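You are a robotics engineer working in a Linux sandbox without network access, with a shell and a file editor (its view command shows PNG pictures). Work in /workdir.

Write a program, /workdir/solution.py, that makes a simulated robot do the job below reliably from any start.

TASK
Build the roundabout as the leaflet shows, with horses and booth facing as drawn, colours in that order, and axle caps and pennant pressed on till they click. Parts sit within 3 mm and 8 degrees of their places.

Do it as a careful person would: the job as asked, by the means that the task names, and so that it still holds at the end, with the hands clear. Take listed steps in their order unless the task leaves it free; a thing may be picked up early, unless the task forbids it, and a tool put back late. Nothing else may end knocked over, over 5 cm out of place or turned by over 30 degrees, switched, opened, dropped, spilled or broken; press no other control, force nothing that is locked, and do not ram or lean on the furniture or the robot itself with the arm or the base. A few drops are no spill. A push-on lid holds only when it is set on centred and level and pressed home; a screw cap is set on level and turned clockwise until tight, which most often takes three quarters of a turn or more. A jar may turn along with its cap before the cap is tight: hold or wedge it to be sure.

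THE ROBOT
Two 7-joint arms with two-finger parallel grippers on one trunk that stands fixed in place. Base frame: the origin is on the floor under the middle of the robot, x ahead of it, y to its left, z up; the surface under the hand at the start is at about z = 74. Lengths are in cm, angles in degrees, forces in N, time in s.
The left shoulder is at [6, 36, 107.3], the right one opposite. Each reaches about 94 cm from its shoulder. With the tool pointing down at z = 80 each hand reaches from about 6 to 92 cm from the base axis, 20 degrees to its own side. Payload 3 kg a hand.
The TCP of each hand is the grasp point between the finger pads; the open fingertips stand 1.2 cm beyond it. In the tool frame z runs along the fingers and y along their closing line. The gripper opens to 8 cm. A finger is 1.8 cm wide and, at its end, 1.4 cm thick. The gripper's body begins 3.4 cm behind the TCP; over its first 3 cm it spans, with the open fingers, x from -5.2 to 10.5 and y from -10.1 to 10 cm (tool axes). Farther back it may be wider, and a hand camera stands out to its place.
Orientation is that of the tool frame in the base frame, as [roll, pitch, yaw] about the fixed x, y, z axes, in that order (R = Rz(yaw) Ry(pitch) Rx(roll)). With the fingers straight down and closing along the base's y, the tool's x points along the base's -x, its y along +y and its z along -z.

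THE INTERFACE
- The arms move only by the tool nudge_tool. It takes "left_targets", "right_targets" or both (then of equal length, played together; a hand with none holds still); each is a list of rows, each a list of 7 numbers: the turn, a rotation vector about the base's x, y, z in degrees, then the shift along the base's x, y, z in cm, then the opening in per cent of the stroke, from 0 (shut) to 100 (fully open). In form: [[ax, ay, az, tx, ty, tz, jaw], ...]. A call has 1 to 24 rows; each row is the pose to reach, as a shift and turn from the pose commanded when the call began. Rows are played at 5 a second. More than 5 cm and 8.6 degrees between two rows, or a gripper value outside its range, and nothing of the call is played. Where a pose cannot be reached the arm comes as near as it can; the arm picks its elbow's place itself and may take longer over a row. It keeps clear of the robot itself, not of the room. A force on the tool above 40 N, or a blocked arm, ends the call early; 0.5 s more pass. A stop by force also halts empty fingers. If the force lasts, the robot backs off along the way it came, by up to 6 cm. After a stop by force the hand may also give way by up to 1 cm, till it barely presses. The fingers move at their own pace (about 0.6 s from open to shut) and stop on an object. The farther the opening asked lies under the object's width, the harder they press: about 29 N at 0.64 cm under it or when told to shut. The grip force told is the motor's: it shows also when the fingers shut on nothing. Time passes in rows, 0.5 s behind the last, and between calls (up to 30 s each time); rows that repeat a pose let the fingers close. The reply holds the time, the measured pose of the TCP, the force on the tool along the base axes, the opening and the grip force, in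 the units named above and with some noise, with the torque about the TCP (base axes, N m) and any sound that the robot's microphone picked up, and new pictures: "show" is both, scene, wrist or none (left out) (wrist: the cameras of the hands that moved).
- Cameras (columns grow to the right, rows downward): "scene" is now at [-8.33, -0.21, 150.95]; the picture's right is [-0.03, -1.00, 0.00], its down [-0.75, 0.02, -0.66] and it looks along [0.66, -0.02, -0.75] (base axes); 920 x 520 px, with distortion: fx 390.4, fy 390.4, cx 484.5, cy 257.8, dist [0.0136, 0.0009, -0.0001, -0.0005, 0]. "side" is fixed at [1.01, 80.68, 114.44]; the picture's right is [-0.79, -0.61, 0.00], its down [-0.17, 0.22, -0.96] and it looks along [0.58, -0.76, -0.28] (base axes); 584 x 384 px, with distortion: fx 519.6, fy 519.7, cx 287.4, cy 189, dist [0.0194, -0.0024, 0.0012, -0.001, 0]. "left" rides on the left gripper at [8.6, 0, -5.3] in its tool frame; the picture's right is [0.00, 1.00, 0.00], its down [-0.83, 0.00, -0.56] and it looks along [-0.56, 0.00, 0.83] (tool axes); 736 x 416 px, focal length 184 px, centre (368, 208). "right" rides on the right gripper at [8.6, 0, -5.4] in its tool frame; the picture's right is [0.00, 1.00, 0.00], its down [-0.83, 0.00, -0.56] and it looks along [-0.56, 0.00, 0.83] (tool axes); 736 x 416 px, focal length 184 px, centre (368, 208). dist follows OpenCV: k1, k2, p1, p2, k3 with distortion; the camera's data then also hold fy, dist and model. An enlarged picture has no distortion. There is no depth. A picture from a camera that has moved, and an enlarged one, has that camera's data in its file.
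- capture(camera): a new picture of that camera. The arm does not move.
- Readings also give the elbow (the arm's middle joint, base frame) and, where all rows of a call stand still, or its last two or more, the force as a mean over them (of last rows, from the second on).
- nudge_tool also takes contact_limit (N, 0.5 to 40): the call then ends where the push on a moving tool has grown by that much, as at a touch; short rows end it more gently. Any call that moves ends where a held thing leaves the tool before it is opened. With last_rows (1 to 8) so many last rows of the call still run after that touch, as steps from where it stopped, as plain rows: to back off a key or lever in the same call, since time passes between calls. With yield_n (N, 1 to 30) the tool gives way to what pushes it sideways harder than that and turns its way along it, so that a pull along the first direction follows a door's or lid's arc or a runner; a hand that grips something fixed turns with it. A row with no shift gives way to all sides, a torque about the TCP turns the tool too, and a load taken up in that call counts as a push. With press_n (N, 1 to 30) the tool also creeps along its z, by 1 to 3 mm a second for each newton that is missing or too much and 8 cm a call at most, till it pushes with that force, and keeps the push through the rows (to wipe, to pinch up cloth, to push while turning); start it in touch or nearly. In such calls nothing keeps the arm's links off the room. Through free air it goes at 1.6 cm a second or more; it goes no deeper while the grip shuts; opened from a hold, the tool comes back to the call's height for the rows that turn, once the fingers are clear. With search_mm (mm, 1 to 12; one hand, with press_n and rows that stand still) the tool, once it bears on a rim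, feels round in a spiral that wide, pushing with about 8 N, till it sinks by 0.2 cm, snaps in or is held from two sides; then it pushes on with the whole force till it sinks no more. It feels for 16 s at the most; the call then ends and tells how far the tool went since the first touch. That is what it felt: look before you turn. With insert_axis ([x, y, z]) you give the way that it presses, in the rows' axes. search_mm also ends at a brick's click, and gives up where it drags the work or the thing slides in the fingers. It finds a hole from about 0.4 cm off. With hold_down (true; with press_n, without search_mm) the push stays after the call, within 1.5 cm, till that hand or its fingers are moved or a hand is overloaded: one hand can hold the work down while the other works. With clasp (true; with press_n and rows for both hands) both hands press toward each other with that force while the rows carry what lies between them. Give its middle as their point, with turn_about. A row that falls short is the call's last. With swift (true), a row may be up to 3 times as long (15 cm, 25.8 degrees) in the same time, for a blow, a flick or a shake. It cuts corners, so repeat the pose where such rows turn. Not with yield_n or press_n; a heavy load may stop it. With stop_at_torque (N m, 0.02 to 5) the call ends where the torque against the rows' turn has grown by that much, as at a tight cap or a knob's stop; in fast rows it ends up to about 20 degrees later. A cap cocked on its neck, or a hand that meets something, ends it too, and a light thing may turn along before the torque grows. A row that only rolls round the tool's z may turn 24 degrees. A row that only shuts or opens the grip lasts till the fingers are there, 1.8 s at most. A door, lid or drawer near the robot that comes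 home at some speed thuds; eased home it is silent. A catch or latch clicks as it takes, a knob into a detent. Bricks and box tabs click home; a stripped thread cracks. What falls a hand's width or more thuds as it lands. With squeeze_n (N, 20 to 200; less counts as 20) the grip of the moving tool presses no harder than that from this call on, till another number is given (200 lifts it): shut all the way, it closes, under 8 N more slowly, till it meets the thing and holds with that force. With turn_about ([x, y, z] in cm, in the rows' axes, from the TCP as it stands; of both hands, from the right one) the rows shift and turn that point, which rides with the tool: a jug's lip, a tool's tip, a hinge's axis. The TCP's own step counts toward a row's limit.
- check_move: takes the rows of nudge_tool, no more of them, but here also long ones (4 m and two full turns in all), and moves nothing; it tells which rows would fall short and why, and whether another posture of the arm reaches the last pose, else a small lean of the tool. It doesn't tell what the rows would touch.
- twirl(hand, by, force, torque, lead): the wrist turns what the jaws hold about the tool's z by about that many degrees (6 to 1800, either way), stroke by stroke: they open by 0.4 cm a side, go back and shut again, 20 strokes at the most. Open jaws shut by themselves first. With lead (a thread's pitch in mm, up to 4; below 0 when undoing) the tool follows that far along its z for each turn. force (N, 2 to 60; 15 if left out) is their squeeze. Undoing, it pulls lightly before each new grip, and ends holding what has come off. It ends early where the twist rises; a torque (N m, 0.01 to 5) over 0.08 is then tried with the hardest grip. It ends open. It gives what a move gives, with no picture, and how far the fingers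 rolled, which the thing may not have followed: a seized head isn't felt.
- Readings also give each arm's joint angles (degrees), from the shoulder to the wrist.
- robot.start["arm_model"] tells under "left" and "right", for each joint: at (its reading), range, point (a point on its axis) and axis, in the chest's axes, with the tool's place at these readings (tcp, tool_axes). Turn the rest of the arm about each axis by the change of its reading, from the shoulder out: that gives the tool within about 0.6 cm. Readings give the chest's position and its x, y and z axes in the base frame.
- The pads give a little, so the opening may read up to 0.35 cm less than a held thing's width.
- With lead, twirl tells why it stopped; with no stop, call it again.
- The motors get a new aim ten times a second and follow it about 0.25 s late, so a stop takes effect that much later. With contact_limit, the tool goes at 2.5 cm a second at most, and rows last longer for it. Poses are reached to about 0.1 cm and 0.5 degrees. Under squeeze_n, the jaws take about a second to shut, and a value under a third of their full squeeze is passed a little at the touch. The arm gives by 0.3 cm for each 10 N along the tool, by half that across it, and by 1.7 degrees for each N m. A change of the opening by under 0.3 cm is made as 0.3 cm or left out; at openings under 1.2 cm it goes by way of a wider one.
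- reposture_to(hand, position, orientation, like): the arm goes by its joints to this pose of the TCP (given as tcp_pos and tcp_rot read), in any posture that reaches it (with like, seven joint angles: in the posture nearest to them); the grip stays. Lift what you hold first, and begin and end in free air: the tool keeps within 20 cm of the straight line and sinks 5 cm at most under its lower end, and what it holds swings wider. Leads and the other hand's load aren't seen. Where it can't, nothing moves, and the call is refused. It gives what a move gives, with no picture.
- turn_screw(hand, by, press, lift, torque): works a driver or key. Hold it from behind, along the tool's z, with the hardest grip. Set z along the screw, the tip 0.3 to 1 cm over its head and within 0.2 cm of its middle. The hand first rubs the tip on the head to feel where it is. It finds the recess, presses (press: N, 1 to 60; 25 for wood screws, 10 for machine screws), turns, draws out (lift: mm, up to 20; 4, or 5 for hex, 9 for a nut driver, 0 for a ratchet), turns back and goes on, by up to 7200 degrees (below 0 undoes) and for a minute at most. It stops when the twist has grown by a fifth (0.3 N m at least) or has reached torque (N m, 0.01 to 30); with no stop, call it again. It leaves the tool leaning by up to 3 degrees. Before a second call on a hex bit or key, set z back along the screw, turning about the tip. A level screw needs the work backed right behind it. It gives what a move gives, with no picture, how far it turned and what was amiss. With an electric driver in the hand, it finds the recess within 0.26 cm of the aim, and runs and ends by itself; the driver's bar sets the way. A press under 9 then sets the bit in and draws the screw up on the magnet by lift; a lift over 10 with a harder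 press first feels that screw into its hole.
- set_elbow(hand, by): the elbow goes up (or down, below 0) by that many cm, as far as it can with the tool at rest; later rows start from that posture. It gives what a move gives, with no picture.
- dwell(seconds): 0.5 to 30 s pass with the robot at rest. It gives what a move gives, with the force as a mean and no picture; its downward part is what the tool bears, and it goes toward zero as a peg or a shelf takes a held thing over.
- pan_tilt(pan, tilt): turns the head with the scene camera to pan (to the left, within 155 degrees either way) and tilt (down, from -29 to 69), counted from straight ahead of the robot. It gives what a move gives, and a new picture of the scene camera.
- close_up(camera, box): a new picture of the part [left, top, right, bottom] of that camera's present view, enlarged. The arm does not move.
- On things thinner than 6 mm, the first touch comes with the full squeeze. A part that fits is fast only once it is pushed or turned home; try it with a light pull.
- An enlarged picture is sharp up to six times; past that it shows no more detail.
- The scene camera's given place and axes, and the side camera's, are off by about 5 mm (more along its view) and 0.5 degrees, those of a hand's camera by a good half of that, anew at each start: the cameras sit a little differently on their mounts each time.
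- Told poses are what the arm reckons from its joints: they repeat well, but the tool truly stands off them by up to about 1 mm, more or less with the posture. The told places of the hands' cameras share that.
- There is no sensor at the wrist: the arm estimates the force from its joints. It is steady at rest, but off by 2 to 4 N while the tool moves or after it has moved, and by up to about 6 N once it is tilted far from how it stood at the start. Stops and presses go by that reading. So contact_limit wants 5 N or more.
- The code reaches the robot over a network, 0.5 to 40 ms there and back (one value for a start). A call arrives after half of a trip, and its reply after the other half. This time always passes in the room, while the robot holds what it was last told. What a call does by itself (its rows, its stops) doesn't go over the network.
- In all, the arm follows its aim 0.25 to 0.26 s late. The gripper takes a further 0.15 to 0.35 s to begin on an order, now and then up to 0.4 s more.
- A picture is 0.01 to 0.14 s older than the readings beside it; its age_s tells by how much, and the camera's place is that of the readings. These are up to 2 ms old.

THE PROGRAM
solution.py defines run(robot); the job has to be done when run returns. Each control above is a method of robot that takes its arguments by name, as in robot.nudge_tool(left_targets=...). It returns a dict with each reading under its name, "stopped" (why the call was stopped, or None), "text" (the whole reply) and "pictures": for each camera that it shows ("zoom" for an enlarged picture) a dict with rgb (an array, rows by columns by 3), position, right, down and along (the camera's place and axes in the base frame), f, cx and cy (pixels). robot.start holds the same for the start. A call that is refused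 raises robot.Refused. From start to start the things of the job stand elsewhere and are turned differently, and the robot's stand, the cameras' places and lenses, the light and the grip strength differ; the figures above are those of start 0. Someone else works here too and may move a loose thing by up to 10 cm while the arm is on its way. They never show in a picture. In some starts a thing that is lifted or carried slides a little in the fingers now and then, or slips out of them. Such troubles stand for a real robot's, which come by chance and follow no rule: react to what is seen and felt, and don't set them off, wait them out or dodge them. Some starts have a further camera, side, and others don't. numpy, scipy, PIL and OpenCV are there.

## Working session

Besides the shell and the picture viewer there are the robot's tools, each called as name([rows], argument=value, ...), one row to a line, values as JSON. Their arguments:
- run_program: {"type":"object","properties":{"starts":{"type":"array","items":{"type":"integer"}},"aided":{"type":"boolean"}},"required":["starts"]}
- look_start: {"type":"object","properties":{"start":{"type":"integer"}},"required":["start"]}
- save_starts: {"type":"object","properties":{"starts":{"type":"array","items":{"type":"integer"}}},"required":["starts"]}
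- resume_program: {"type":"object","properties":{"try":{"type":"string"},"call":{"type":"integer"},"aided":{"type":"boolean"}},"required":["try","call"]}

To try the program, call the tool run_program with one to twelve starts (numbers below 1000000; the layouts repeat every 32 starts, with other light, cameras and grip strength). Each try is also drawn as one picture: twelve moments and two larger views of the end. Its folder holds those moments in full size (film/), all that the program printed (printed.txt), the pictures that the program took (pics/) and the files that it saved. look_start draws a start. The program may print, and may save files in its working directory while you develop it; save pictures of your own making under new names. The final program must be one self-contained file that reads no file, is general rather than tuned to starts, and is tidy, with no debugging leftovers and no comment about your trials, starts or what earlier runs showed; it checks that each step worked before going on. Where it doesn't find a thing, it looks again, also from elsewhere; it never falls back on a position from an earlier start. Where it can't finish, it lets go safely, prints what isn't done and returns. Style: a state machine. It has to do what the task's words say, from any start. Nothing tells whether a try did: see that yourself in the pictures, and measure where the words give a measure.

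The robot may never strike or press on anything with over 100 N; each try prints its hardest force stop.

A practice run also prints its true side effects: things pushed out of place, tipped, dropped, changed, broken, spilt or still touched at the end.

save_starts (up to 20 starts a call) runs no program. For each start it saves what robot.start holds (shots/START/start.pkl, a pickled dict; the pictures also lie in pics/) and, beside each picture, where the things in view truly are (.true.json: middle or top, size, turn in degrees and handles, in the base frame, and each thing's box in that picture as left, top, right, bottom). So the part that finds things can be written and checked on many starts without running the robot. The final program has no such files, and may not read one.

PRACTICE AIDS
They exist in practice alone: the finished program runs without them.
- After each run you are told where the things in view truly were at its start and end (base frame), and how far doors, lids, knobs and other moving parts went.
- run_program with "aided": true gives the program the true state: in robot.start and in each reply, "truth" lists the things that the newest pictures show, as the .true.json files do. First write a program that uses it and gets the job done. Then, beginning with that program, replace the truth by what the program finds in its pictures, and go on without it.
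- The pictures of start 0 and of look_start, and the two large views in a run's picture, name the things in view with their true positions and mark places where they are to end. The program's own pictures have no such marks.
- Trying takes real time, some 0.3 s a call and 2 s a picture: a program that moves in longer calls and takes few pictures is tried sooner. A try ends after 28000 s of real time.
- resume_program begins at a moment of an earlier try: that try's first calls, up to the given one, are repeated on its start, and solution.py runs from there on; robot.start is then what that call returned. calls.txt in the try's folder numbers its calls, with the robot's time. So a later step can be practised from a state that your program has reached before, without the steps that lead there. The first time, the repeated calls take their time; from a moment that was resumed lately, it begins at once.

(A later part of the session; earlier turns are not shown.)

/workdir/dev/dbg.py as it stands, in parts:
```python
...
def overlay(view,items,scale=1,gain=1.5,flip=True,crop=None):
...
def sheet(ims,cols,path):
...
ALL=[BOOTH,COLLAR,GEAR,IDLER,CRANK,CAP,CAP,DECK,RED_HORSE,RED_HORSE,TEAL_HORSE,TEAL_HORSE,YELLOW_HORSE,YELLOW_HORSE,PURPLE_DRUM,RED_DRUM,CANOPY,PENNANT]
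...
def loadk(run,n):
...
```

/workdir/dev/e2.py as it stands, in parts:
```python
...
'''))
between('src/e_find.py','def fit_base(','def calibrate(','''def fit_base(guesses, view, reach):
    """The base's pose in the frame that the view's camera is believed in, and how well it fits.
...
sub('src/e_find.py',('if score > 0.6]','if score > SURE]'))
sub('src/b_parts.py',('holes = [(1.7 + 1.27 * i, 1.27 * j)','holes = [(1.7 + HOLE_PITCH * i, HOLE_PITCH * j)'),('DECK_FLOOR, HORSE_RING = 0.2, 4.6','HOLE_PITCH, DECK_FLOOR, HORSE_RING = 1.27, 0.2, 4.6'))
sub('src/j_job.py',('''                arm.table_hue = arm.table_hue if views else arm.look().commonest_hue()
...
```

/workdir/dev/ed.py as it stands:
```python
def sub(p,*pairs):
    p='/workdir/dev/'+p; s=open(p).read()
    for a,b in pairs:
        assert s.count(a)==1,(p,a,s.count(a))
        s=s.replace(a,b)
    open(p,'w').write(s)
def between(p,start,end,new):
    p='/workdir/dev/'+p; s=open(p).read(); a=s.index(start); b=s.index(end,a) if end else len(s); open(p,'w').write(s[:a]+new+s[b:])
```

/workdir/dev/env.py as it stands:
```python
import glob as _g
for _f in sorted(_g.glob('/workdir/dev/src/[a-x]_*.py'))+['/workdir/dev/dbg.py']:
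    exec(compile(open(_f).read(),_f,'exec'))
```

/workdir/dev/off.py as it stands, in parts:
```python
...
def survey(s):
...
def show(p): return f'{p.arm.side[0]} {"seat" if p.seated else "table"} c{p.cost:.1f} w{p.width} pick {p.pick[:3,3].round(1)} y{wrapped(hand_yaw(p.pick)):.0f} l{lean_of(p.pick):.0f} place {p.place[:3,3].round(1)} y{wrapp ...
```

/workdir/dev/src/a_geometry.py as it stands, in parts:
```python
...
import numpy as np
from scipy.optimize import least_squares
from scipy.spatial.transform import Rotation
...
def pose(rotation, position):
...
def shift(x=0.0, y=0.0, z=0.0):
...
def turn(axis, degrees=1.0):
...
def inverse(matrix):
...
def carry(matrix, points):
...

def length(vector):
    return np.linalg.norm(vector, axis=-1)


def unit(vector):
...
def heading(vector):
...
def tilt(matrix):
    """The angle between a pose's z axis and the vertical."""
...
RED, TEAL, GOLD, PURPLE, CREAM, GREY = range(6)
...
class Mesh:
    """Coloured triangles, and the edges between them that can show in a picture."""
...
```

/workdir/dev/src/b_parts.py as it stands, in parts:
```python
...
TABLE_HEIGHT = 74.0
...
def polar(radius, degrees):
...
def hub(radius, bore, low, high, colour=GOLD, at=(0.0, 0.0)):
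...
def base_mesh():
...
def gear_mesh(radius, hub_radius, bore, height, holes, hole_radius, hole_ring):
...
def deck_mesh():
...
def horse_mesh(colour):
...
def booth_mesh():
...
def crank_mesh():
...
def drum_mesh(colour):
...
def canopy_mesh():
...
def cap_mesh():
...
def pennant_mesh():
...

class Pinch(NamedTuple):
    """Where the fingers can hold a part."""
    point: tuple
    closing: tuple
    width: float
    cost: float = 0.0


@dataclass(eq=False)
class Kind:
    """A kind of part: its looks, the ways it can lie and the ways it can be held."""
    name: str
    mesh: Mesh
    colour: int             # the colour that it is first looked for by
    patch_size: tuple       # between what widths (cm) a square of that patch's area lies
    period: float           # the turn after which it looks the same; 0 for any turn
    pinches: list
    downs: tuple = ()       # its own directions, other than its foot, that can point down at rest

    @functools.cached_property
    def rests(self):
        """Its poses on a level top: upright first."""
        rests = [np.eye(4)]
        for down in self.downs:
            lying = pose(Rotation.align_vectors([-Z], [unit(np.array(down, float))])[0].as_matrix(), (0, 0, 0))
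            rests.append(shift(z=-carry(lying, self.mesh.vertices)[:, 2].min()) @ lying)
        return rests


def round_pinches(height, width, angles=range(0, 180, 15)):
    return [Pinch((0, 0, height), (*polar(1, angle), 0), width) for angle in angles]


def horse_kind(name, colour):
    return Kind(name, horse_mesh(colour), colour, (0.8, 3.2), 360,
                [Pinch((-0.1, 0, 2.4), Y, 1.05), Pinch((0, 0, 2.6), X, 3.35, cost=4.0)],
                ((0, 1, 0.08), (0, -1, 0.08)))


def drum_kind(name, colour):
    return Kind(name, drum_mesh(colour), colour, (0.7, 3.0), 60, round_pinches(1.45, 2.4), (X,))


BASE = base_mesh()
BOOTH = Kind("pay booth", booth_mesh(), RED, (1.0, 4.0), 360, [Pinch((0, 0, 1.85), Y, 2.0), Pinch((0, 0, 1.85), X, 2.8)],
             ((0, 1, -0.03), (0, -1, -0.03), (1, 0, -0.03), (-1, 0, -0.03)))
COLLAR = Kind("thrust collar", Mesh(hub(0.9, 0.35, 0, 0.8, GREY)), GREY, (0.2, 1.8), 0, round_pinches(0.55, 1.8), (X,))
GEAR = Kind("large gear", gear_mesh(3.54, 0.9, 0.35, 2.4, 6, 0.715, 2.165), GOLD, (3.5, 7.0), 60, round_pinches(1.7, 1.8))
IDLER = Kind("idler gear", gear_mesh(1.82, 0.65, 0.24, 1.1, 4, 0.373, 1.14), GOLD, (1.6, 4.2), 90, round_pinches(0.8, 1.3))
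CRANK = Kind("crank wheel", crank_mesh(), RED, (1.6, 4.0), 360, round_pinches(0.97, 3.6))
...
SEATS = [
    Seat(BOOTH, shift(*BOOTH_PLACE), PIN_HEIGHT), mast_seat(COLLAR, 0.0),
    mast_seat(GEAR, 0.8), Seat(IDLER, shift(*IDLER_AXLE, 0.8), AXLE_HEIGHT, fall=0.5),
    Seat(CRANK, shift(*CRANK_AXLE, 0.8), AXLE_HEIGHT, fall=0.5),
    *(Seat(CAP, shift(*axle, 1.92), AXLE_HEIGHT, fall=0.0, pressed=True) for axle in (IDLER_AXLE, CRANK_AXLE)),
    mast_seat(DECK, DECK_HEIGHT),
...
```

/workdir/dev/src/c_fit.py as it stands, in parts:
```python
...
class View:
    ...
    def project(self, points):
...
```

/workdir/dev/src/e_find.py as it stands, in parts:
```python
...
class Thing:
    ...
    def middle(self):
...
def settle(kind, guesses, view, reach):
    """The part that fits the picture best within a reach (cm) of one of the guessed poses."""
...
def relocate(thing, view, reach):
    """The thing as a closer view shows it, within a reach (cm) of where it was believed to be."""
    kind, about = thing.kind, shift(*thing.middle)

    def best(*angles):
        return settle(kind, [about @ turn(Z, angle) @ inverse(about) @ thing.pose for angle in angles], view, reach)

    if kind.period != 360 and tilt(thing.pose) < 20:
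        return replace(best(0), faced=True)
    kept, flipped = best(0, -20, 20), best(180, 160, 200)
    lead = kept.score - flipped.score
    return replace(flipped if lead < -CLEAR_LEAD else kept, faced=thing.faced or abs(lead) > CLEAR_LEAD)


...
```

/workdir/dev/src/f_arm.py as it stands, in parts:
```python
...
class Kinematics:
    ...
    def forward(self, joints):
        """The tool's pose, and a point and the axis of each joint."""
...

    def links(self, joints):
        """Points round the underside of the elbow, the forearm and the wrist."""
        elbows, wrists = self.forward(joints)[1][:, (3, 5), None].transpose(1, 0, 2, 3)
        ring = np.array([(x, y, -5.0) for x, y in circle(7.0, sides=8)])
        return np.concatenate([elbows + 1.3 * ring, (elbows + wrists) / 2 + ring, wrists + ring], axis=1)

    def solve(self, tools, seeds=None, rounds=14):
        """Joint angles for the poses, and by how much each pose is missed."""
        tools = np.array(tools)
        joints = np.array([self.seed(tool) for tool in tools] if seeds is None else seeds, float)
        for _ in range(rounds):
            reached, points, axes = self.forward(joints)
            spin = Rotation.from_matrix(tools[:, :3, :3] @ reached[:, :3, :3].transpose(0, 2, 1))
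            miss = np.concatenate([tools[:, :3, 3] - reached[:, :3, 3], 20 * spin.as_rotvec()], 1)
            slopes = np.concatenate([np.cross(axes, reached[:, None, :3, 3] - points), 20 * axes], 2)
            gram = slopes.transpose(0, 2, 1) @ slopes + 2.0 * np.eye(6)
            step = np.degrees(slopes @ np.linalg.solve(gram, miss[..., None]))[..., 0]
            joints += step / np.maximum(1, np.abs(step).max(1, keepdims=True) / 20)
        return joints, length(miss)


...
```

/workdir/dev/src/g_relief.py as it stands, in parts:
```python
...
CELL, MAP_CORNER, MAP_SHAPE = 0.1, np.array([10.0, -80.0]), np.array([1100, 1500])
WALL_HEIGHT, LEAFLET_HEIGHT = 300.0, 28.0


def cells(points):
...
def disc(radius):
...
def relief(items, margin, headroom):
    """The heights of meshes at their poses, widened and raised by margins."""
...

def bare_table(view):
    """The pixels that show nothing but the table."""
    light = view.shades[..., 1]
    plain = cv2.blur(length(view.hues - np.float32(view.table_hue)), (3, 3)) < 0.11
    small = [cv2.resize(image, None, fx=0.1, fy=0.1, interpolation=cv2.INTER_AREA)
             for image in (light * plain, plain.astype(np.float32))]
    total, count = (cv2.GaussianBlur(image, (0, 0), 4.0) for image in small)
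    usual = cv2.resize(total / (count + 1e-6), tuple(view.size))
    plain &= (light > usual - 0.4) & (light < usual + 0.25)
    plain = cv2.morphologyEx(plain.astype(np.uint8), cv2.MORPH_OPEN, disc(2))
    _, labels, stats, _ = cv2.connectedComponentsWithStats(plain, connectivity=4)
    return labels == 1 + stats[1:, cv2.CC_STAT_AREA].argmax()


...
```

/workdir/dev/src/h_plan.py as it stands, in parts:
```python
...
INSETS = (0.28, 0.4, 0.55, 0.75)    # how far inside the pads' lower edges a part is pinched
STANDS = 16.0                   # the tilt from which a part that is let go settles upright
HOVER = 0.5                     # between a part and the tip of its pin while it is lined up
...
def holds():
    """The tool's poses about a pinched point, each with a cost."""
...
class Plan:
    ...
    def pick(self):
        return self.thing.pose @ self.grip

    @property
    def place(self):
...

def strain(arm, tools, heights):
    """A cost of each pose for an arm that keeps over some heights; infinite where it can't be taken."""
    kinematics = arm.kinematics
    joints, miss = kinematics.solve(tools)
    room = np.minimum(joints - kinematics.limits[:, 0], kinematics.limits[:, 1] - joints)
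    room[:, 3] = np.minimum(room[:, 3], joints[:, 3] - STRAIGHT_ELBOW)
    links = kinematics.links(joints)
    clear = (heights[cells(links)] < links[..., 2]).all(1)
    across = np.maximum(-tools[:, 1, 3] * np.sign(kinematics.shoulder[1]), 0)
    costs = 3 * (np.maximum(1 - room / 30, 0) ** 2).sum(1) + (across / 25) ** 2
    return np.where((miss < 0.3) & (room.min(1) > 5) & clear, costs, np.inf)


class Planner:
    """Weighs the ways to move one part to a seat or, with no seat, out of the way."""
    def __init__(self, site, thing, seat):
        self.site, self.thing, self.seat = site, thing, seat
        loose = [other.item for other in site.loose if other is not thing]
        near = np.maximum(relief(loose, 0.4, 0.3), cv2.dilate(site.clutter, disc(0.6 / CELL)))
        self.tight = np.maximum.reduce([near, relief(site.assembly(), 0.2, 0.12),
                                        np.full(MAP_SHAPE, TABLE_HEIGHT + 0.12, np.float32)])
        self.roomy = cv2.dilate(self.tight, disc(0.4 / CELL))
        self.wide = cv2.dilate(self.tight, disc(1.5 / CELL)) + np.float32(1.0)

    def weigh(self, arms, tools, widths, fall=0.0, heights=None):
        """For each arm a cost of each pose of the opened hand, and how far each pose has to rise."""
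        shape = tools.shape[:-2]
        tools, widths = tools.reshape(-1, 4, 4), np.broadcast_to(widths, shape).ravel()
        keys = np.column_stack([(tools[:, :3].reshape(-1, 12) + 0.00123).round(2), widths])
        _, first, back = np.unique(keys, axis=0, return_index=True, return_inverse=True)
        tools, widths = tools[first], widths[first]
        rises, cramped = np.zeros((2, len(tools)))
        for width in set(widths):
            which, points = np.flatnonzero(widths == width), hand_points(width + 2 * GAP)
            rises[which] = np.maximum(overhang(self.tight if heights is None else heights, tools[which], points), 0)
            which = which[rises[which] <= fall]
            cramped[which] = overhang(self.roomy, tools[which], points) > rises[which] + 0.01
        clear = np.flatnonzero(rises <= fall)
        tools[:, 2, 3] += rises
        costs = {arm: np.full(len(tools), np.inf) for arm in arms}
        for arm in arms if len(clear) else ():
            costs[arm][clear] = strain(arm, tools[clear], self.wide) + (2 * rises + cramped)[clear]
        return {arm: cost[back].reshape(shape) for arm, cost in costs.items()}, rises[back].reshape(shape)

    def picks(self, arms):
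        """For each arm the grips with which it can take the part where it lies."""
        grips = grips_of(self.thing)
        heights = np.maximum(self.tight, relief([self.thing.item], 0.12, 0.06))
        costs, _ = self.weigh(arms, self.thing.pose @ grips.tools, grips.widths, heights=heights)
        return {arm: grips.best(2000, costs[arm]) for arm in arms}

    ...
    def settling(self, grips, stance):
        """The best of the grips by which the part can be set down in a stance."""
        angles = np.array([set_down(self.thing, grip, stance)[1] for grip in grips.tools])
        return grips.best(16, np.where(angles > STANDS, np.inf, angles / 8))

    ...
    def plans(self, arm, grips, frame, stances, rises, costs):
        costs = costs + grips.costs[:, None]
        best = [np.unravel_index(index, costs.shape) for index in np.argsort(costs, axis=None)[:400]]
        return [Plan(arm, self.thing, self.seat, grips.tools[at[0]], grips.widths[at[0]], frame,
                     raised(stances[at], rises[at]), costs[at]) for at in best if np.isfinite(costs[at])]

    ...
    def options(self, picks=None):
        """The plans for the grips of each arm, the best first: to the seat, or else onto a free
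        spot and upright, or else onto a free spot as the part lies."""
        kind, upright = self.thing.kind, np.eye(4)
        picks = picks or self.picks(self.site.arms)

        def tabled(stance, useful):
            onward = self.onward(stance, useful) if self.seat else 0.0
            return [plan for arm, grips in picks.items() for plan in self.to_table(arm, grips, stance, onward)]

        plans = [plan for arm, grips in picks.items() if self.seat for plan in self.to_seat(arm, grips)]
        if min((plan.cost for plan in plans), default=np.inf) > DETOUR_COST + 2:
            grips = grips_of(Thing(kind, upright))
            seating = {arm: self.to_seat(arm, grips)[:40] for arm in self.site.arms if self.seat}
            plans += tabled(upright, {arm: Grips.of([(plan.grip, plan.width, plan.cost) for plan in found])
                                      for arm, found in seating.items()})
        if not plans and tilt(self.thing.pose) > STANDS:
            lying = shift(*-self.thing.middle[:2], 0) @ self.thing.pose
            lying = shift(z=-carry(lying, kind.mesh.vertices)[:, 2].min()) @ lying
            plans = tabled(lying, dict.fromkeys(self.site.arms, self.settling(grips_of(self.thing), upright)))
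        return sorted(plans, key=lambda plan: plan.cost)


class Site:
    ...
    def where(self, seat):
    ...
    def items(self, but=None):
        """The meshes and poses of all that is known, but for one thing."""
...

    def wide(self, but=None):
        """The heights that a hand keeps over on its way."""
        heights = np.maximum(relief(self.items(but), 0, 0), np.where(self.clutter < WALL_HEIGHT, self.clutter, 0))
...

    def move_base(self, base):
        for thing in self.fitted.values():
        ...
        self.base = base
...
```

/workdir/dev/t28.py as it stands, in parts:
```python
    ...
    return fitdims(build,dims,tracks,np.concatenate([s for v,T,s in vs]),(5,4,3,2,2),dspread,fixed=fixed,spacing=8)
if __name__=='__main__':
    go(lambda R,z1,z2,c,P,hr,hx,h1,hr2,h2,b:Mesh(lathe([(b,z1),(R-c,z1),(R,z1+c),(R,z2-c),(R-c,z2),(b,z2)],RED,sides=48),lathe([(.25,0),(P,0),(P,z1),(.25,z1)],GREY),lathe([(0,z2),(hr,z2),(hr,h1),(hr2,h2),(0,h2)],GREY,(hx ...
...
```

View /workdir/dev/s1.png

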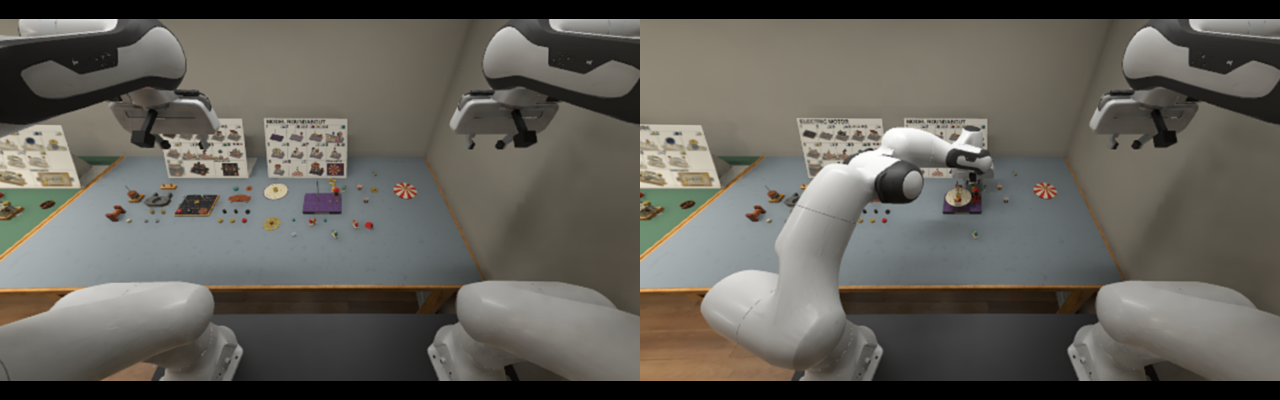

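```bash
cd /workdir/dev; python brief.py '021_start1' | cut -c1-200 | tail -22; ls /workdir/runs/021_start1/*detect* /workdir/runs/021_start1/k*.pkl | tail -8; grep -n "left the tool\|thud" /workdir/runs/021_start1/log.txt | cut -c1-300
```

```text
[182] >> axle cap left seat c1.1 w1.3 pick [59.28 21.98 75.4 ] y-120 l0 place [64.67 2.44 79.32] y-75 l0 (0.8s)
   call 205: stop 10 (left hand): the force on the tool changed by as muc {} [([64.69, 2.53, 79.62], [0.2, -1.0, 3.3])]
[210] >> axle cap right seat c2.0 w1.3 pick [ 64.64 -28.3 75.63] y-90 l-29 place [64.65 -0.56 79.55] y-90 l-29 (0.3s)
   call 230: stop 10 (right hand): the force on the tool changed by as mu {} [([64.72, -0.64, 79.63], [-0.6, 0.0, 0.2])]
[235] >> deck left seat c0.4 w2.2 pick [73.93 28.68 75.83] y-92 l-38 place [64.82 8.1 81.03] y15 l-38 (0.7s)
   call 256: stop 3 (left hand): force {} [([64.84, 8.09, 89.33], [1.6, 2.0, -0.1])]
[284] >> red horse right seat c0.8 w1.05 pick [ 48.06 -19.37 76.8 ] y163 l-46 place [60. 7.99 82.27] y-90 l-46 (0.2s)
   call 297: stopped (right hand): the held thing left the tool; the commanded pose {'heard': 'thud', 'stopped (right hand)': 'the held thing left the tool; the commanded pose is now the measured one'
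  [302] carry->SEARCH (0.2s)
   TRUTH call 303: red horse at [49.1 -8.9 75.6] unknown
   #58 detect 1/1 [('red horse', 0.57, [49.5, -8.9], 95)]
  [311] choose->CHOOSE (1.3s)
  [311] choose->APPROACH red drum right table c7.0 w2.4 pick [46.64 -8.33 75.91] y-12 l-10 place [44.01 0.96 75.95] y105 l-10 (0.6s)
  [332] choose->CHOOSE (1.6s)
  [332] choose->APPROACH yellow horse right table c6.0 w1.05 pick [55.26 -0.62 76.86] y96 l-10 place [37.93 -9.13 76.9 ] y60 l-10 (0.6s)
   call 349: stop 7 (right hand): the force on the tool changed by as muc {} [([37.91, -9.14, 76.83], [0.9, -0.3, -0.4])]
  [354] choose->CHOOSE (1.7s)
  [354] choose->APPROACH red drum left table c6.0 w2.4 pick [43.95 0.99 75.91] y0 l-10 place [44. 1.04 75.95] y-90 l-10 (0.7s)
   call 373: stop 5 (left hand): force {} [([47.88, 21.97, 76.92], [0.0, 1.7, 1.4])]
  [378] choose->RETREAT (1.7s)
  elbow-wall 12.499999999999993 cpu 60.604050374
  snaps 2
/workdir/runs/021_start1/k065.pkl
/workdir/runs/021_start1/k066.pkl
/workdir/runs/021_start1/k067.pkl
/workdir/runs/021_start1/k068.pkl
/workdir/runs/021_start1/k069.pkl
/workdir/runs/021_start1/k070.pkl
/workdir/runs/021_start1/v001_detect.jpg
/workdir/runs/021_start1/v058_detect.jpg
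112:   call 297: stopped (right hand): the held thing left the tool; the commanded pose {'heard': 'thud', 'stopped (right hand)': 'the held thing left the tool; the commanded pose is now the measured one'} []
```

```bash
cd /workdir/dev; cat > t33.py <<'EOF'
from env import *
v=loadk('021_start1',58); p=v.project([49.1,-8.9,75.6]).astype(int)
a=cv2.resize(np.clip(v.rgb[p[1]-70:p[1]+70,p[0]-90:p[0]+90]*1.3,0,255).astype(np.uint8),None,fx=3,fy=3,interpolation=cv2.INTER_CUBIC)
ims=[a]
for n in (59,60):
    try: w=loadk('021_start1',n); ims.append(overlay(w,[],gain=1.3))
    except Exception as e: print(e)
sheet(ims,3,'s1.png')
# stable rests from the hull
from scipy.spatial import ConvexHull
def com(mesh):
    t=mesh.triangles; c=mesh.middle; vol=np.einsum('ij,ij->i',t[:,0]-c,np.cross(t[:,1]-c,t[:,2]-c))/6
    return ((t.sum(1)+c)/4*vol[:,None]).sum(0)/vol.sum(),vol.sum()
for k in dict.fromkeys(ALL):
    c,vol=com(k.mesh); h=ConvexHull(k.mesh.vertices); eq=np.unique(h.equations.round(3),axis=0); out=[]
    for e in eq:
        V=k.mesh.vertices; on=V[abs(V@e[:3]+e[3])<.02]; R=Rotation.align_vectors([Z],[e[:3]])[0].as_matrix(); q=((on-c)@R.T)[:,:2]
        try: m=-ConvexHull(q).equations[:,2].max()
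        except Exception: continue
        H=-(c@e[:3]+e[3])
        if m>0: out.append((e[:3].round(2).tolist(),round(float(np.degrees(np.arctan2(m,H))),1)))
    seen=set(); o2=[]
    for d,a in out:
        key=(round(d[2],1),round(a/2)) if k.period!=360 or k is CRANK else tuple(d)
        if key not in seen: seen.add(key); o2.append((d,a))
    print(k.name,c.round(2),o2[:12])
EOF
python t33.py
```

```text
pay booth [-0.   -0.04  1.91] [([-1.0, 0.0, -0.03], 33.7), ([-0.58, -0.0, 0.81], 13.7), ([-0.0, -1.0, -0.03], 52.3), ([0.0, 0.0, -1.0], 26.6), ([-0.0, 1.0, -0.03], 50.2), ([0.58, 0.0, 0.81], 13.7), ([1.0, -0.0, -0.03], 33.7)]
thrust collar [0.  0.  0.4] [([-0.99, -0.13, -0.0], 7.4), ([0.0, 0.0, -1.0], 65.9), ([-0.0, -0.0, 1.0], 64.7)]
large gear [-0.   -0.    0.53] [([-0.63, -0.06, 0.78], 3.2), ([-0.61, -0.16, 0.78], 6.7), ([0.0, 0.0, -1.0], 81.5), ([0.0, 0.0, 1.0], 24.3)]
idler gear [0.   0.   0.27] [([-0.56, -0.15, 0.82], 0.2), ([0.0, 0.0, -1.0], 81.4), ([0.0, 0.0, 1.0], 36.0)]
crank wheel [0.14 0.   0.75] [([-0.55, -0.06, 0.83], 4.9), ([-0.55, -0.11, 0.83], 6.2), ([-0.54, -0.16, 0.83], 0.6), ([0.0, 0.0, -1.0], 56.3), ([0.09, -0.86, -0.5], 1.1), ([0.11, -0.86, -0.51], 0.7), ([0.6, -0.74, 0.31], 3.8), ([0.67, -0.55, -0.5], 3.0), ([0.76, -0.62, 0.22], 3.1), ([0.87, -0.47, 0.14], 2.0)]
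axle cap [-0.   -0.    0.55] [([-0.99, -0.13, -0.0], 7.5), ([-0.72, -0.09, 0.69], 4.2), ([-0.0, -0.0, -1.0], 47.5), ([-0.0, -0.0, 1.0], 42.0)]
deck [0.  0.  0.3] [([0.0, 0.0, -1.0], 87.2), ([0.0, 0.0, 1.0], 31.7)]
red horse [0.04 0.   1.5 ] [([-1.0, -0.0, -0.1], 15.5), ([-0.38, -0.0, 0.92], 15.5), ([-0.0, -1.0, 0.07], 40.2), ([-0.0, -0.0, -1.0], 25.1), ([0.0, 1.0, 0.07], 40.2), ([1.0, 0.0, -0.07], 16.1)]
teal horse [0.04 0.   1.5 ] [([-1.0, -0.0, -0.1], 15.5), ([-0.38, -0.0, 0.92], 15.5), ([-0.0, -1.0, 0.07], 40.2), ([-0.0, -0.0, -1.0], 25.1), ([0.0, 1.0, 0.07], 40.2), ([1.0, 0.0, -0.07], 16.1)]
yellow horse [0.04 0.   1.5 ] [([-1.0, -0.0, -0.1], 15.5), ([-0.38, -0.0, 0.92], 15.5), ([-0.0, -1.0, 0.07], 40.2), ([-0.0, -0.0, -1.0], 25.1), ([0.0, 1.0, 0.07], 40.2), ([1.0, 0.0, -0.07], 16.1)]
purple drum [-0.   -0.    1.09] [([-0.99, -0.13, -0.0], 7.5), ([0.0, 0.0, -1.0], 47.4), ([0.0, 0.0, 1.0], 47.4)]
red drum [-0.   -0.    1.09] [([-0.99, -0.13, -0.0], 7.5), ([0.0, 0.0, -1.0], 47.4), ([0.0, 0.0, 1.0], 47.4)]
canopy [-0.   0.   0.6] [([-0.39, -0.03, 0.92], 1.2), ([-0.39, -0.05, 0.92], 0.7), ([0.0, 0.0, -1.0], 84.0), ([-0.0, -0.0, 1.0], 22.5)]
pennant [ 0.01 -0.    0.79] [([-0.99, -0.13, 0.0], 7.1), ([-0.99, 0.13, 0.0], 7.1), ([-0.92, -0.38, 0.0], 6.9), ([-0.92, 0.38, -0.0], 6.9), ([-0.79, -0.61, 0.0], 6.7), ([-0.79, 0.61, 0.0], 6.7), ([-0.61, -0.79, 0.0], 6.4), ([-0.61, 0.79, -0.0], 6.4), ([-0.38, -0.92, -0.0], 6.4), ([-0.38, 0.92, -0.0], 6.4), ([-0.13, -0.99, -0.0], 6.3), ([-0.13, 0.99, 0.0], 6.3)]
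```

View /workdir/dev/s1.png

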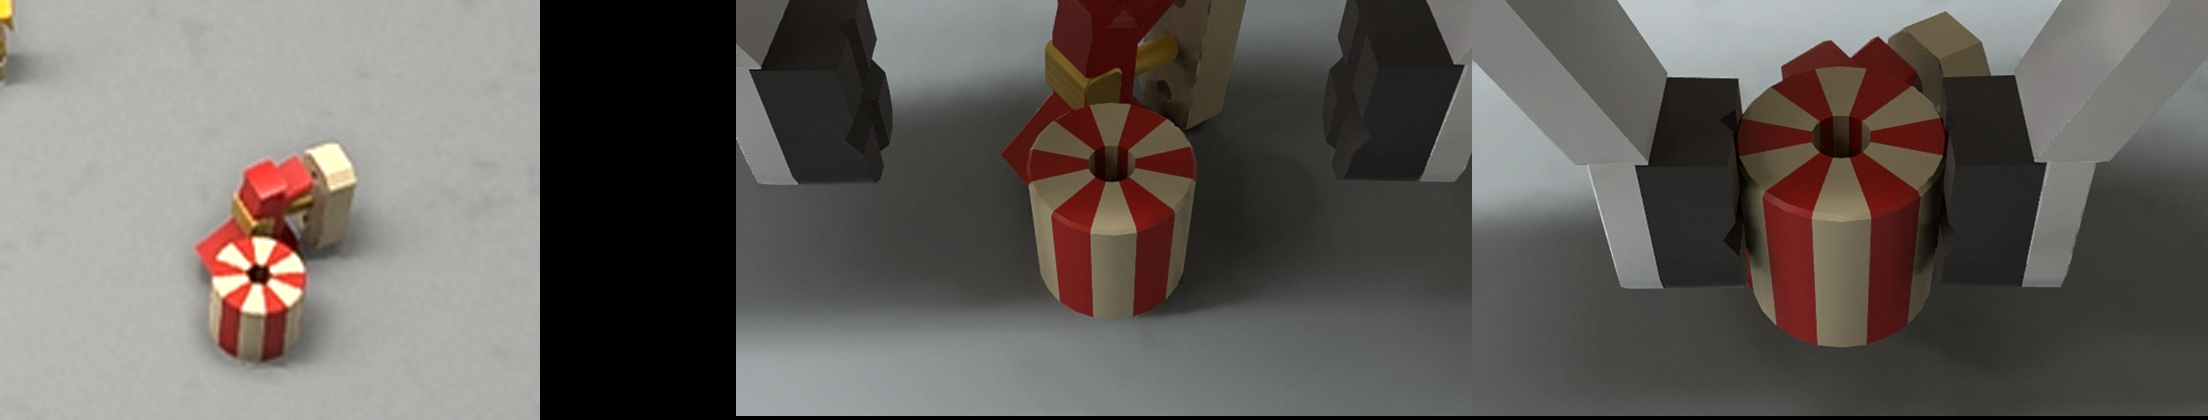

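```bash
cd /workdir/dev; python t27.py '020*' '021*'; grep -n "pennant" /workdir/runs/021_start4/log.txt | cut -c1-230
```

```text
booth       n4 along -0.02±0.02 up +0.01±0.01 side -0.02±0.02 score 0.88 min 0.85 -10:-0.03 -10:+0.01 -10:-0.04 -10:-0.02
collar      n4 along +0.09±0.20 up -0.01±0.01 side +0.00±0.02 score 0.85 min 0.84 -46:+0.37 -46:-0.11 -46:+0.19 -38:-0.08
large gear  n4 along +0.03±0.02 up -0.01±0.02 side -0.00±0.02 score 0.80 min 0.76 -46:+0.05 -46:+0.05 -46:+0.01 -46:+0.01
idler gear  n4 along -0.01±0.02 up +0.01±0.01 side -0.01±0.03 score 0.78 min 0.76 -10:-0.03 -10:-0.01 -10:-0.00 -0:+0.01
wheel       n4 along -0.01±0.03 up +0.01±0.01 side -0.02±0.02 score 0.82 min 0.81 -10:+0.00 -0:-0.06 -0:+0.00 10:+0.01
cap         n8 along -0.04±0.04 up -0.00±0.02 side -0.01±0.01 score 0.88 min 0.81 -29:-0.08 -29:-0.09 -29:-0.06 -0:-0.02 0:-0.08 0:-0.01 0:-0.03 0:+0.03
deck        n4 along -0.04±0.02 up -0.01±0.01 side -0.00±0.02 score 0.81 min 0.75 -38:-0.03 -38:-0.07 -38:-0.02 -38:-0.03
horse       n25 along -0.01±0.04 up -0.00±0.02 side -0.01±0.03 score 0.86 min 0.77 -46:-0.03 -38:-0.00 -38:-0.00 -38:+0.05 -38:-0.02 -38:-0.01 -38:-0.00 -38:-0.05 -38:+0.01 -38:-0.02 -38:+0.02 -38:-0.04
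drum        n8 along +0.02±0.02 up -0.01±0.02 side -0.02±0.01 score 0.87 min 0.84 -38:+0.01 -38:+0.01 -38:-0.01 -29:+0.03 -29:+0.05 -10:+0.05 -10:+0.02 -10:+0.00
canopy      n3 along +0.00±0.01 up -0.00±0.01 side -0.03±0.01 score 0.88 min 0.86 -10:+0.00 -10:+0.01 -10:-0.01
pennant     n1 along +0.06±0.00 up -0.02±0.00 side +0.05±0.00 score 0.84 min 0.84 -0:+0.06
2:   #1 detect 18/18 [('pennant', 0.71, [87.9, -20.9], 90)]
196:[524] choose->APPROACH pennant right table c10.4 w1.4 pick [ 86.72 -21.61  75.56] y-170 l-20 place [ 49.19 -14.68  75.6 ] y-50 l-20 (1.3s)
197:   #101 relocate pennant 0.89 moved [-0.01  0.07 -0.    1.37 -0.01 -0.81] at [ 86.15 -21.64  74.69] yaw 99.5 tilt 89.7 
198:[530] approach->GRASP pennant right table c9.9 w1.4 pick [ 86.71 -21.57  75.51] y-170 l-10 place [ 49.38 -13.99  75.55] y-20 l-10 (1.5s)
201:   #102 refit pennant 0.86 moved [ 0.01  0.02  0.03 -0.27  0.28  0.16] at [ 86.14 -21.61  76.86] yaw 99.9 tilt 90.3 
202:   #103 refit pennant 0.87 moved [-0.01  0.01  0.01 -0.12 -0.2  -0.05] at [ 49.91 -14.15  76.22] yaw -110.3 tilt 90.2 
204:   #104 relocate pennant 0.81 moved [-0.06  0.15 -0.   -3.72  4.4   0.22] at [ 49.85 -14.07  74.74] yaw -111.2 tilt 86.7 
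205:[548] choose->APPROACH pennant right table c12.2 w1.4 pick [ 49.14 -13.71  75.84] y160 l-46 place [48.38 -0.98 75.6 ] y111 l31 (0.9s)
206:   #105 relocate pennant 0.81 moved [ 0.17 -0.01 -0.   -1.2  -0.4  -0.36] at [ 50.02 -14.08  74.74] yaw -111.3 tilt 87.5 
```

```bash
cd /workdir/dev; cp -r src src_bak1; cat > e3.py <<'EOF'
from ed import *
between('src/b_parts.py','class Pinch(NamedTuple):','@dataclass(eq=False)\nclass Seat:','''class Pinch(NamedTuple):
    """Where the fingers can hold a part."""
    point: tuple
    width: float
    closing: tuple = None   # None where it is round: then any direction across its axis will do
    cost: float = 0.0
    skew: float = 0.0       # by so many degrees the shutting fingers turn it on the table


@dataclass(eq=False)
class Kind:
    """A kind of part: its looks, the ways it can be held and the ways it can lie."""
    name: str
    mesh: Mesh
    colour: int             # the colour that it is first looked for by
    patch_size: tuple       # between what widths (cm) a square of that patch's area lies
    period: float           # the turn after which it looks the same; 0 for any turn
    pinches: list
    downs: tuple = ()       # its own directions, other than its foot, that can point down at rest
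    stands: float = 16.0    # the tilt from which it settles when it is let go

    @functools.cached_property
    def rests(self):
        """Its poses on a level top: upright first."""
        rests = [np.eye(4)]
        for down in self.downs:
            lying = pose(Rotation.align_vectors([-Z], [unit(np.array(down, float))])[0].as_matrix(), (0, 0, 0))
            rests.append(shift(z=-carry(lying, self.mesh.vertices)[:, 2].min()) @ lying)
        return rests


def horse_kind(name, colour):
    flanks = [Pinch((-0.1, 0, 2.4), 1.05, Y, abs(skew) / 7, skew) for skew in (0, -18, 18, -32, 32)]
    return Kind(name, horse_mesh(colour), colour, (0.8, 3.2), 360, flanks + [Pinch((0, 0, 2.6), 3.35, X, 5.0)],
                ((0, 1, 0.07), (0, -1, 0.07), (1, 0, -0.07), (-1, 0, -0.1), (-0.38, 0, 0.92)))


def drum_kind(name, colour):
    return Kind(name, drum_mesh(colour), colour, (0.7, 3.0), 60,
                [Pinch((0, 0, 1.45), 2.4), Pinch((0, 0, 1.1), 2.2, Z, 4.0)], (X,), 25.0)


BASE = base_mesh()
BOOTH = Kind("pay booth", booth_mesh(), RED, (1.0, 4.0), 360,
             [Pinch((0, 0, 1.85), width, closing, abs(skew) / 5, skew)
              for width, closing in ((2.0, Y), (2.8, X)) for skew in (0, -15, 15)],
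             ((0, 1, -0.03), (0, -1, -0.03), (1, 0, -0.03), (-1, 0, -0.03), (0.58, 0, 0.81), (-0.58, 0, 0.81)))
COLLAR = Kind("thrust collar", Mesh(hub(0.9, 0.35, 0, 0.8, GREY)), GREY, (0.2, 1.8), 0,
              [Pinch((0, 0, 0.55), 1.8)], (X,), 40.0)
GEAR = Kind("large gear", gear_mesh(3.54, 0.9, 0.35, 2.4, 6, 0.715, 2.165), GOLD, (3.5, 7.0), 60,
            [Pinch((0, 0, 1.7), 1.8), Pinch((0, 0, 0.12), 7.08, cost=4.0)], (Z, (0.63, 0, 0.78)), 68.0)
IDLER = Kind("idler gear", gear_mesh(1.82, 0.65, 0.24, 1.1, 4, 0.373, 1.14), GOLD, (1.6, 4.2), 90,
             [Pinch((0, 0, 0.8), 1.3), Pinch((0, 0, 0.12), 3.64, cost=4.0)], (Z, (0.57, 0, 0.82)), 68.0)
CRANK = Kind("crank wheel", crank_mesh(), RED, (1.6, 4.0), 360, [Pinch((0, 0, 0.97), 3.6)],
             ((-0.55, 0, 0.83), (0.6, 0.74, 0.31), (0.6, -0.74, 0.31)), 45.0)
CAP = Kind("axle cap", cap_mesh(), TEAL, (0.7, 2.0), 0, [Pinch((0, 0, 0.6), 1.3)], (X, Z), 25.0)
DECK = Kind("deck", deck_mesh(), GOLD, (1.5, 3.5), 60, [Pinch((0, 0, 1.4), 2.2)])
RED_HORSE = horse_kind("red horse", RED)
TEAL_HORSE = horse_kind("teal horse", TEAL)
YELLOW_HORSE = horse_kind("yellow horse", GOLD)
PURPLE_DRUM = drum_kind("purple drum", PURPLE)
RED_DRUM = drum_kind("red drum", RED)
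CANOPY = Kind("canopy", canopy_mesh(), GOLD, (0.9, 2.6), 45, [Pinch((0, 0, 2.35), 1.8)])
PENNANT = Kind("pennant", pennant_mesh(), GOLD, (0.8, 2.2), 360,
               [Pinch((0, 0, 0.55), 1.4), Pinch((0, 0, 1.86), 3.72, Z, 4.0)],
               ((0.36, 0.93, 0), (0.36, -0.93, 0)), 22.0)


''')
sub('src/a_geometry.py',('''def length(vector):''','''def spun(matrix, degrees, about):
    """The pose turned about the vertical through a point."""
    return shift(*about) @ turn(Z, degrees) @ shift(*np.negative(about)) @ matrix


def length(vector):'''),('from scipy.optimize','from scipy.ndimage import grey_dilation\nfrom scipy.optimize'))
sub('src/e_find.py',('''    kind, about = thing.kind, shift(*thing.middle)

    def best(*angles):
        return settle(kind, [about @ turn(Z, angle) @ inverse(about) @ thing.pose for angle in angles], view, reach)
''','''    kind = thing.kind

    def best(*angles):
        return settle(kind, [spun(thing.pose, angle, thing.middle) for angle in angles], view, reach)
'''))
between('src/f_arm.py','    def links(self, joints):','    def solve(','''    def links(self, joints):
        """The middles of balls that fill the elbow, the forearm and the wrist."""
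        _, points, axes = self.forward(joints)
        elbow, wrist, hand = points[:, 3], points[:, 5], points[:, 6]
        back = axes[:, 4] * np.sign(((elbow - wrist) * axes[:, 4]).sum(1, keepdims=True))
        return np.stack([hand, (hand + wrist) / 2, elbow - 6 * axes[:, 3], elbow + 6 * axes[:, 3],
                         *(wrist + along * back for along in range(0, 36, 5)),
                         *(wrist + along * back + aside * axes[:, 5] for along in (0, 6, 12) for aside in (-7, 7))], 1)

''')
sub('src/g_relief.py',('''def bare_table(view):''','''class Skyline:
    """Heights, widened so that a travelling hand and its arm keep well clear of them."""

    def __init__(self, heights):
        self.hand = cv2.dilate(np.maximum(heights, TABLE_HEIGHT), disc(1.5 / CELL)) + 1
        coarse = heights.reshape(MAP_SHAPE[0] // 10, 10, -1, 10).max((1, 3))
        ball = LINK_RADIUS ** 2 - np.add.outer(*[(10 * CELL * np.arange(-7, 8)) ** 2] * 2)
        self.arm = grey_dilation(coarse, footprint=ball > 0, structure=np.sqrt(np.abs(ball)))

    def clears(self, links):
        rows, columns = cells(links)
        return (self.arm[rows // 10, columns // 10] < links[..., 2]).all(-1)


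def bare_table(view):'''),('WALL_HEIGHT, LEAFLET_HEIGHT = 300.0, 28.0','WALL_HEIGHT, LEAFLET_HEIGHT = 300.0, 28.0\nLINK_RADIUS = 6.5'))
between('src/h_plan.py','STANDS = 16.0','HOVER =','')
between('src/h_plan.py','@dataclass\nclass Grips:','@functools.cache\ndef holds','''@dataclass
class Grips:
    """Ways to hold a part: the tool's pose in the part's frame, the pinch's width and skew, a cost."""
    tools: np.ndarray
    widths: np.ndarray
    skews: np.ndarray
    costs: np.ndarray

    @classmethod
    def of(cls, rows):
        tools, *others = zip(*rows) if rows else [()] * 4
        return cls(np.reshape(tools, (-1, 4, 4)), *map(np.array, others))

    def __getitem__(self, which):
        return Grips(self.tools[which], self.widths[which], self.skews[which], self.costs[which])

    def best(self, count, extra=0.0):
        """The cheapest ones, if any, after some further costs."""
        costs = self.costs + extra
        order = np.argsort(costs)[:count]
        return replace(self, costs=costs)[order[np.isfinite(costs[order])]]


def span(width, skew):
    """The room that a part takes up between fingers that come down on it askew."""
    return width + np.abs(skew) / 18


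def closings(thing, pinch):
    """The directions in which the fingers can close on a pinch."""
    axes = thing.pose[:3, :3]
    if pinch.closing is None and tilt(thing.pose) % 170 < 10:
        return [axes @ (*polar(1, angle), 0) for angle in range(0, 360, 15)]
    closing = unit(np.cross(axes[:, 2], Z)) if pinch.closing is None else axes @ pinch.closing
    return [closing, -closing]


def grips_of(thing):
    found = []
    for pinch in thing.kind.pinches:
        for closing in closings(thing, pinch):
            roll = np.degrees(np.arcsin(np.clip(closing[2], -1, 1)))
            if abs(roll) < 30:
                frame = (inverse(thing.pose) @ shift(*carry(thing.pose, pinch.point))
                         @ turn(Z, heading(closing) - 90) @ turn(X, roll))
                found += [(frame @ hold, pinch.width, pinch.skew, cost + pinch.cost + abs(roll) / 8)
                          for hold, cost in holds()]
    return Grips.of(found)


''')
sub('src/h_plan.py',('''    width: float
    frame''','''    width: float
    skew: float
    frame'''),
('''        return self.thing.pose @ self.grip

''','''        return spun(self.thing.pose, self.skew, self.thing.middle) @ self.grip

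'''),
('''def strain(arm, tools, heights):
    """A cost of each pose for an arm that keeps over some heights;''','''def strain(arm, tools, skyline):
    """A cost of each pose for an arm that keeps over a skyline;'''),
('''    links = kinematics.links(joints)
    clear = (heights[cells(links)] < links[..., 2]).all(1)
''','''    clear = skyline.clears(kinematics.links(joints))
'''),
('''        self.wide = cv2.dilate(self.tight, disc(1.5 / CELL)) + np.float32(1.0)
''','''        self.skyline = site.skyline(thing)
'''),
('tools[clear], self.wide)','tools[clear], self.skyline)'),
('''        grips = grips_of(self.thing)
        heights = np.maximum(self.tight, relief([self.thing.item], 0.12, 0.06))
        costs, _ = self.weigh(arms, self.thing.pose @ grips.tools, grips.widths, heights=heights)
''','''        thing, grips = self.thing, grips_of(self.thing)
        heights = np.maximum(self.tight, relief([thing.item], 0.12, 0.06))
        turned = {skew: spun(thing.pose, skew, thing.middle) for skew in set(grips.skews)}
        tools = np.reshape([turned[skew] for skew in grips.skews], (-1, 4, 4)) @ grips.tools
        costs, _ = self.weigh(arms, tools, span(grips.widths, grips.skews), heights=heights)
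'''),
('np.where(angles > STANDS, np.inf, angles / 8)','np.where(angles > self.thing.kind.stands, np.inf, angles / 8)'),
('grips.tools[at[0]], grips.widths[at[0]], frame,\n                     raised','grips.tools[at[0]], grips.widths[at[0]], grips.skews[at[0]],\n                     frame, raised'),
('''            grips = grips_of(Thing(kind, upright))
''','''            grips = grips_of(Thing(kind, upright))
            grips = grips[grips.skews == 0]
'''),
('(plan.grip, plan.width, plan.cost)','(plan.grip, plan.width, 0, plan.cost)'),
('tilt(self.thing.pose) > STANDS:','tilt(self.thing.pose) > 10:'),
)
between('src/h_plan.py','    def wide(self, but=None):','    def move_base','''    def skyline(self, but=None):
        return Skyline(np.maximum(relief(self.items(but), 0, 0), self.clutter))

''')
EOF
python e3.py; cat > t34.py <<'EOF'
from off import *
def simulate(s,verbose=False):
    site=survey(s); t0=time.time(); out=[]
    future=copy.copy(site); future.loose,future.fitted=list(site.loose),{}; errands=[]
    for seat in SEATS:
        things=[t for t in future.loose if t.kind is seat.kind]
        plans=[p for t in things for p in Planner(future,t,seat).options()[:1]]
        future.loose.remove(min(plans,key=lambda p:p.cost).thing if plans else things[0]); errands+=[] if plans else things[:1]
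        future.fitted[seat]=Thing(seat.kind,future.where(seat))
    def put(p):
        T=p.place@inverse(p.grip); T=shift(*T[:2,3],74)@turn(Z,heading(T[:,0])) if tilt(T)<25 else T; p.thing.pose=T
    for t in errands:
        plans=Planner(site,t,None).options()
        out.append(f'  errand {t.kind.name} {t.middle.round(1)} '+(show(plans[0]) if plans else 'NONE'))
        if plans: put(plans[0])
    for seat in SEATS:
        for k in range(4):
            plans=[p for t in site.loose if t.kind is seat.kind for p in Planner(site,t,seat).options()]
            if not plans: out.append(f'  {seat.kind.name} NONE'); site.fitted[seat]=Thing(seat.kind,site.where(seat)); break
            p=min(plans,key=lambda p:p.cost)
            if verbose or not p.seated or p.cost>4 or p.skew: out.append(f'  {seat.kind.name:13s} {show(p)} sk{p.skew} n{len(plans)}')
            if p.seated: site.loose.remove(p.thing); site.fitted[seat]=Thing(seat.kind,site.where(seat)); break
            put(p)
    print('start',s,site.base[:2,3].round(1),f'{time.time()-t0:.0f}s'); print('\n'.join(out),flush=True)
if __name__=='__main__':
    for s in sys.argv[1:]: simulate(int(s))
EOF
export OMP_NUM_THREADS=1 OPENBLAS_NUM_THREADS=1; (python t34.py 1 2 4 3 > o1.txt 2>&1 &  python t34.py 5 6 7 20 > o2.txt 2>&1; wait); cat o1.txt o2.txt
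```

```text
detected 18 0.7688383478375205 []
start 1 [65.  8.] 26s
  thrust collar l seat c6.4 w1.8 pick [50.1  0.2 75.6] y-150 l-46 place [64.9  7.9 79.1] y-135 l-46 sk0.0 n81
  yellow horse  l table c12.4 w3.35 pick [80.  12.  77.3] y-35 l20 place [40.9  1.  77.4] y150 l20 sk0.0 n400
start 2 [69.8  3. ] 27s
  errand thrust collar [82.2  9.2 74.4] l table c7.8 w1.8 pick [82.2  9.2 75.5] y165 l-10 place [48.  14.  75.5] y-15 l-10
  errand pennant [81.9 -2.3 74.5] r table c11.6 w3.72 pick [81.5 -2.6 75.6] y45 l20 place [44.3 -3.3 75.6] y135 l20
  thrust collar l seat c6.3 w1.8 pick [47.8 13.9 75.6] y-150 l-46 place [69.6  2.9 79. ] y-150 l-46 sk0.0 n351
  yellow horse  l table c6.4 w1.05 pick [58.2  0.7 76.9] y-103 l-10 place [48.1 14.1 76.9] y-120 l-10 sk0.0 n812
  yellow horse  r table c12.6 w1.05 pick [ 92.6 -29.7  76.8] y-131 l-46 place [47.2  7.7 76.8] y-60 l-46 sk-18.0 n288
  pennant       r table c11.3 w1.4 pick [43.6 -4.1 75.6] y45 l-46 place [48.3 -0.8 75.6] y111 l31 sk0.0 n284
start 4 [64.3  8. ] 30s
  thrust collar l seat c6.2 w1.8 pick [47.  17.8 75.6] y60 l-46 place [64.5  8.2 79. ] y45 l-46 sk0.0 n284
  yellow horse  l table c6.5 w1.05 pick [74.1  1.3 76.9] y-180 l0 place [47.9 14.  76.9] y-180 l0 sk0.0 n1386
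  yellow horse  r table c11.6 w3.35 pick [79.2  1.8 77.1] y172 l-20 place [ 50.  -10.   77.1] y-30 l-20 sk0.0 n388
  teal horse    r seat c5.6 w1.05 pick [74.  -4.4 77.1] y-56 l-38 place [61.8  4.1 82.5] y150 l-38 sk-32.0 n5
  pennant       r table c10.3 w1.4 pick [ 86.3 -21.6  75.6] y-170 l-20 place [ 48.7 -15.2  75.6] y-80 l-20 sk0.0 n333
  pennant       r table c11.3 w1.4 pick [ 48.7 -15.   75.6] y100 l-46 place [48.3 -0.8 75.6] y111 l31 sk0.0 n90
detected 18 0.7696979768855395 ['pennant']
start 3 [64.4  8. ] 25s
  thrust collar r seat c6.3 w1.8 pick [ 44.4 -11.   75.6] y45 l-46 place [64.1  8.  79. ] y165 l-46 sk0.0 n316
  yellow horse  l table c7.6 w1.05 pick [76.1  2.4 76.8] y134 l0 place [48.  -1.9 76.9] y-120 l0 sk0.0 n800
  pennant       l table c11.4 w1.4 pick [ 58.4 -10.3  75.6] y-128 l-46 place [48.1 14.9 75.6] y-99 l31 sk0.0 n96
detected 18 0.7994088645384103 ['pennant']
start 5 [69.7  3. ] 27s
  thrust collar l seat c6.7 w1.8 pick [81.3 13.6 75.6] y180 l-46 place [69.5  2.9 79.1] y-150 l-46 sk0.0 n24
  teal horse    r table c8.0 w1.05 pick [80.5 -2.2 77.1] y-177 l-10 place [ 48.  -14.   77.1] y30 l-10 sk0.0 n99
  pennant       r table c9.7 w1.4 pick [ 74.1 -30.2  75.3] y10 l0 place [ 49.4 -14.   75.4] y160 l0 sk0.0 n400
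  pennant       r table c11.3 w1.4 pick [ 49.2 -13.9  75.6] y160 l-46 place [48.3 -0.8 75.6] y111 l31 sk0.0 n240
detected 18 0.7890745206040066 ['pennant']
start 6 [69.7  3. ] 31s
  errand red drum [81.6  5.1 75.1] l table c6.6 w2.4 pick [81.6  5.3 75.9] y103 l-38 place [45.2 19.9 75.9] y-30 l-38
  errand pennant [63.5 74.3 74.5] NONE
  pay booth     r table c8.0 w2.0 pick [85.6 -2.8 76.6] y43 l31 place [ 41.1 -11.   76.6] y-180 l31 sk0 n168
  thrust collar l seat c6.4 w1.8 pick [65.2 26.5 75.6] y-60 l-46 place [69.8  3.2 79.1] y60 l-46 sk0.0 n172
  red horse     r table c6.7 w1.05 pick [80.5 -6.9 76.9] y-18 l10 place [48.1  0.  76.9] y0 l10 sk0.0 n400
  pennant NONE
detected 18 0.7598565126492359 ['pennant']
start 7 [69.7  8. ] 25s
  errand thrust collar [79.1  7.4 74.4] l table c9.6 w1.8 pick [79.1  7.4 75.5] y60 l-10 place [40.   7.  75.5] y-120 l-10
  thrust collar l seat c6.4 w1.8 pick [39.8  6.9 75.6] y-165 l-46 place [69.5  7.9 79.1] y-150 l-46 sk0.0 n206
  teal horse    r seat c6.5 w1.05 pick [82.5 -2.7 77.3] y-111 l-46 place [67.1  4.2 82.7] y150 l-46 sk-32.0 n12
  pennant       l table c10.5 w1.4 pick [53.2 10.3 75.6] y90 l-29 place [47.5 15.3 75.7] y90 l-29 sk0.0 n800
  pennant       l table c11.3 w1.4 pick [47.5 15.1 75.6] y-90 l-46 place [48.1  0.9 75.6] y-99 l31 sk0.0 n138
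detected 18 0.7930463130123526 ['pennant']
start 20 [69.7  8. ] 23s
  errand pennant [84.5  6.3 74.5] r table c8.7 w1.4 pick [83.4  5.3 75.6] y-154 l-38 place [44.1 -0.1 75.7] y-64 l-38
  thrust collar l seat c6.4 w1.8 pick [71.9 18.3 75.6] y105 l-46 place [69.8  8.2 79.1] y60 l-46 sk0.0 n24
  pennant       r table c11.3 w1.4 pick [43.9  0.3 75.6] y116 l-46 place [48.3 -0.8 75.6] y111 l31 sk0.0 n140
```

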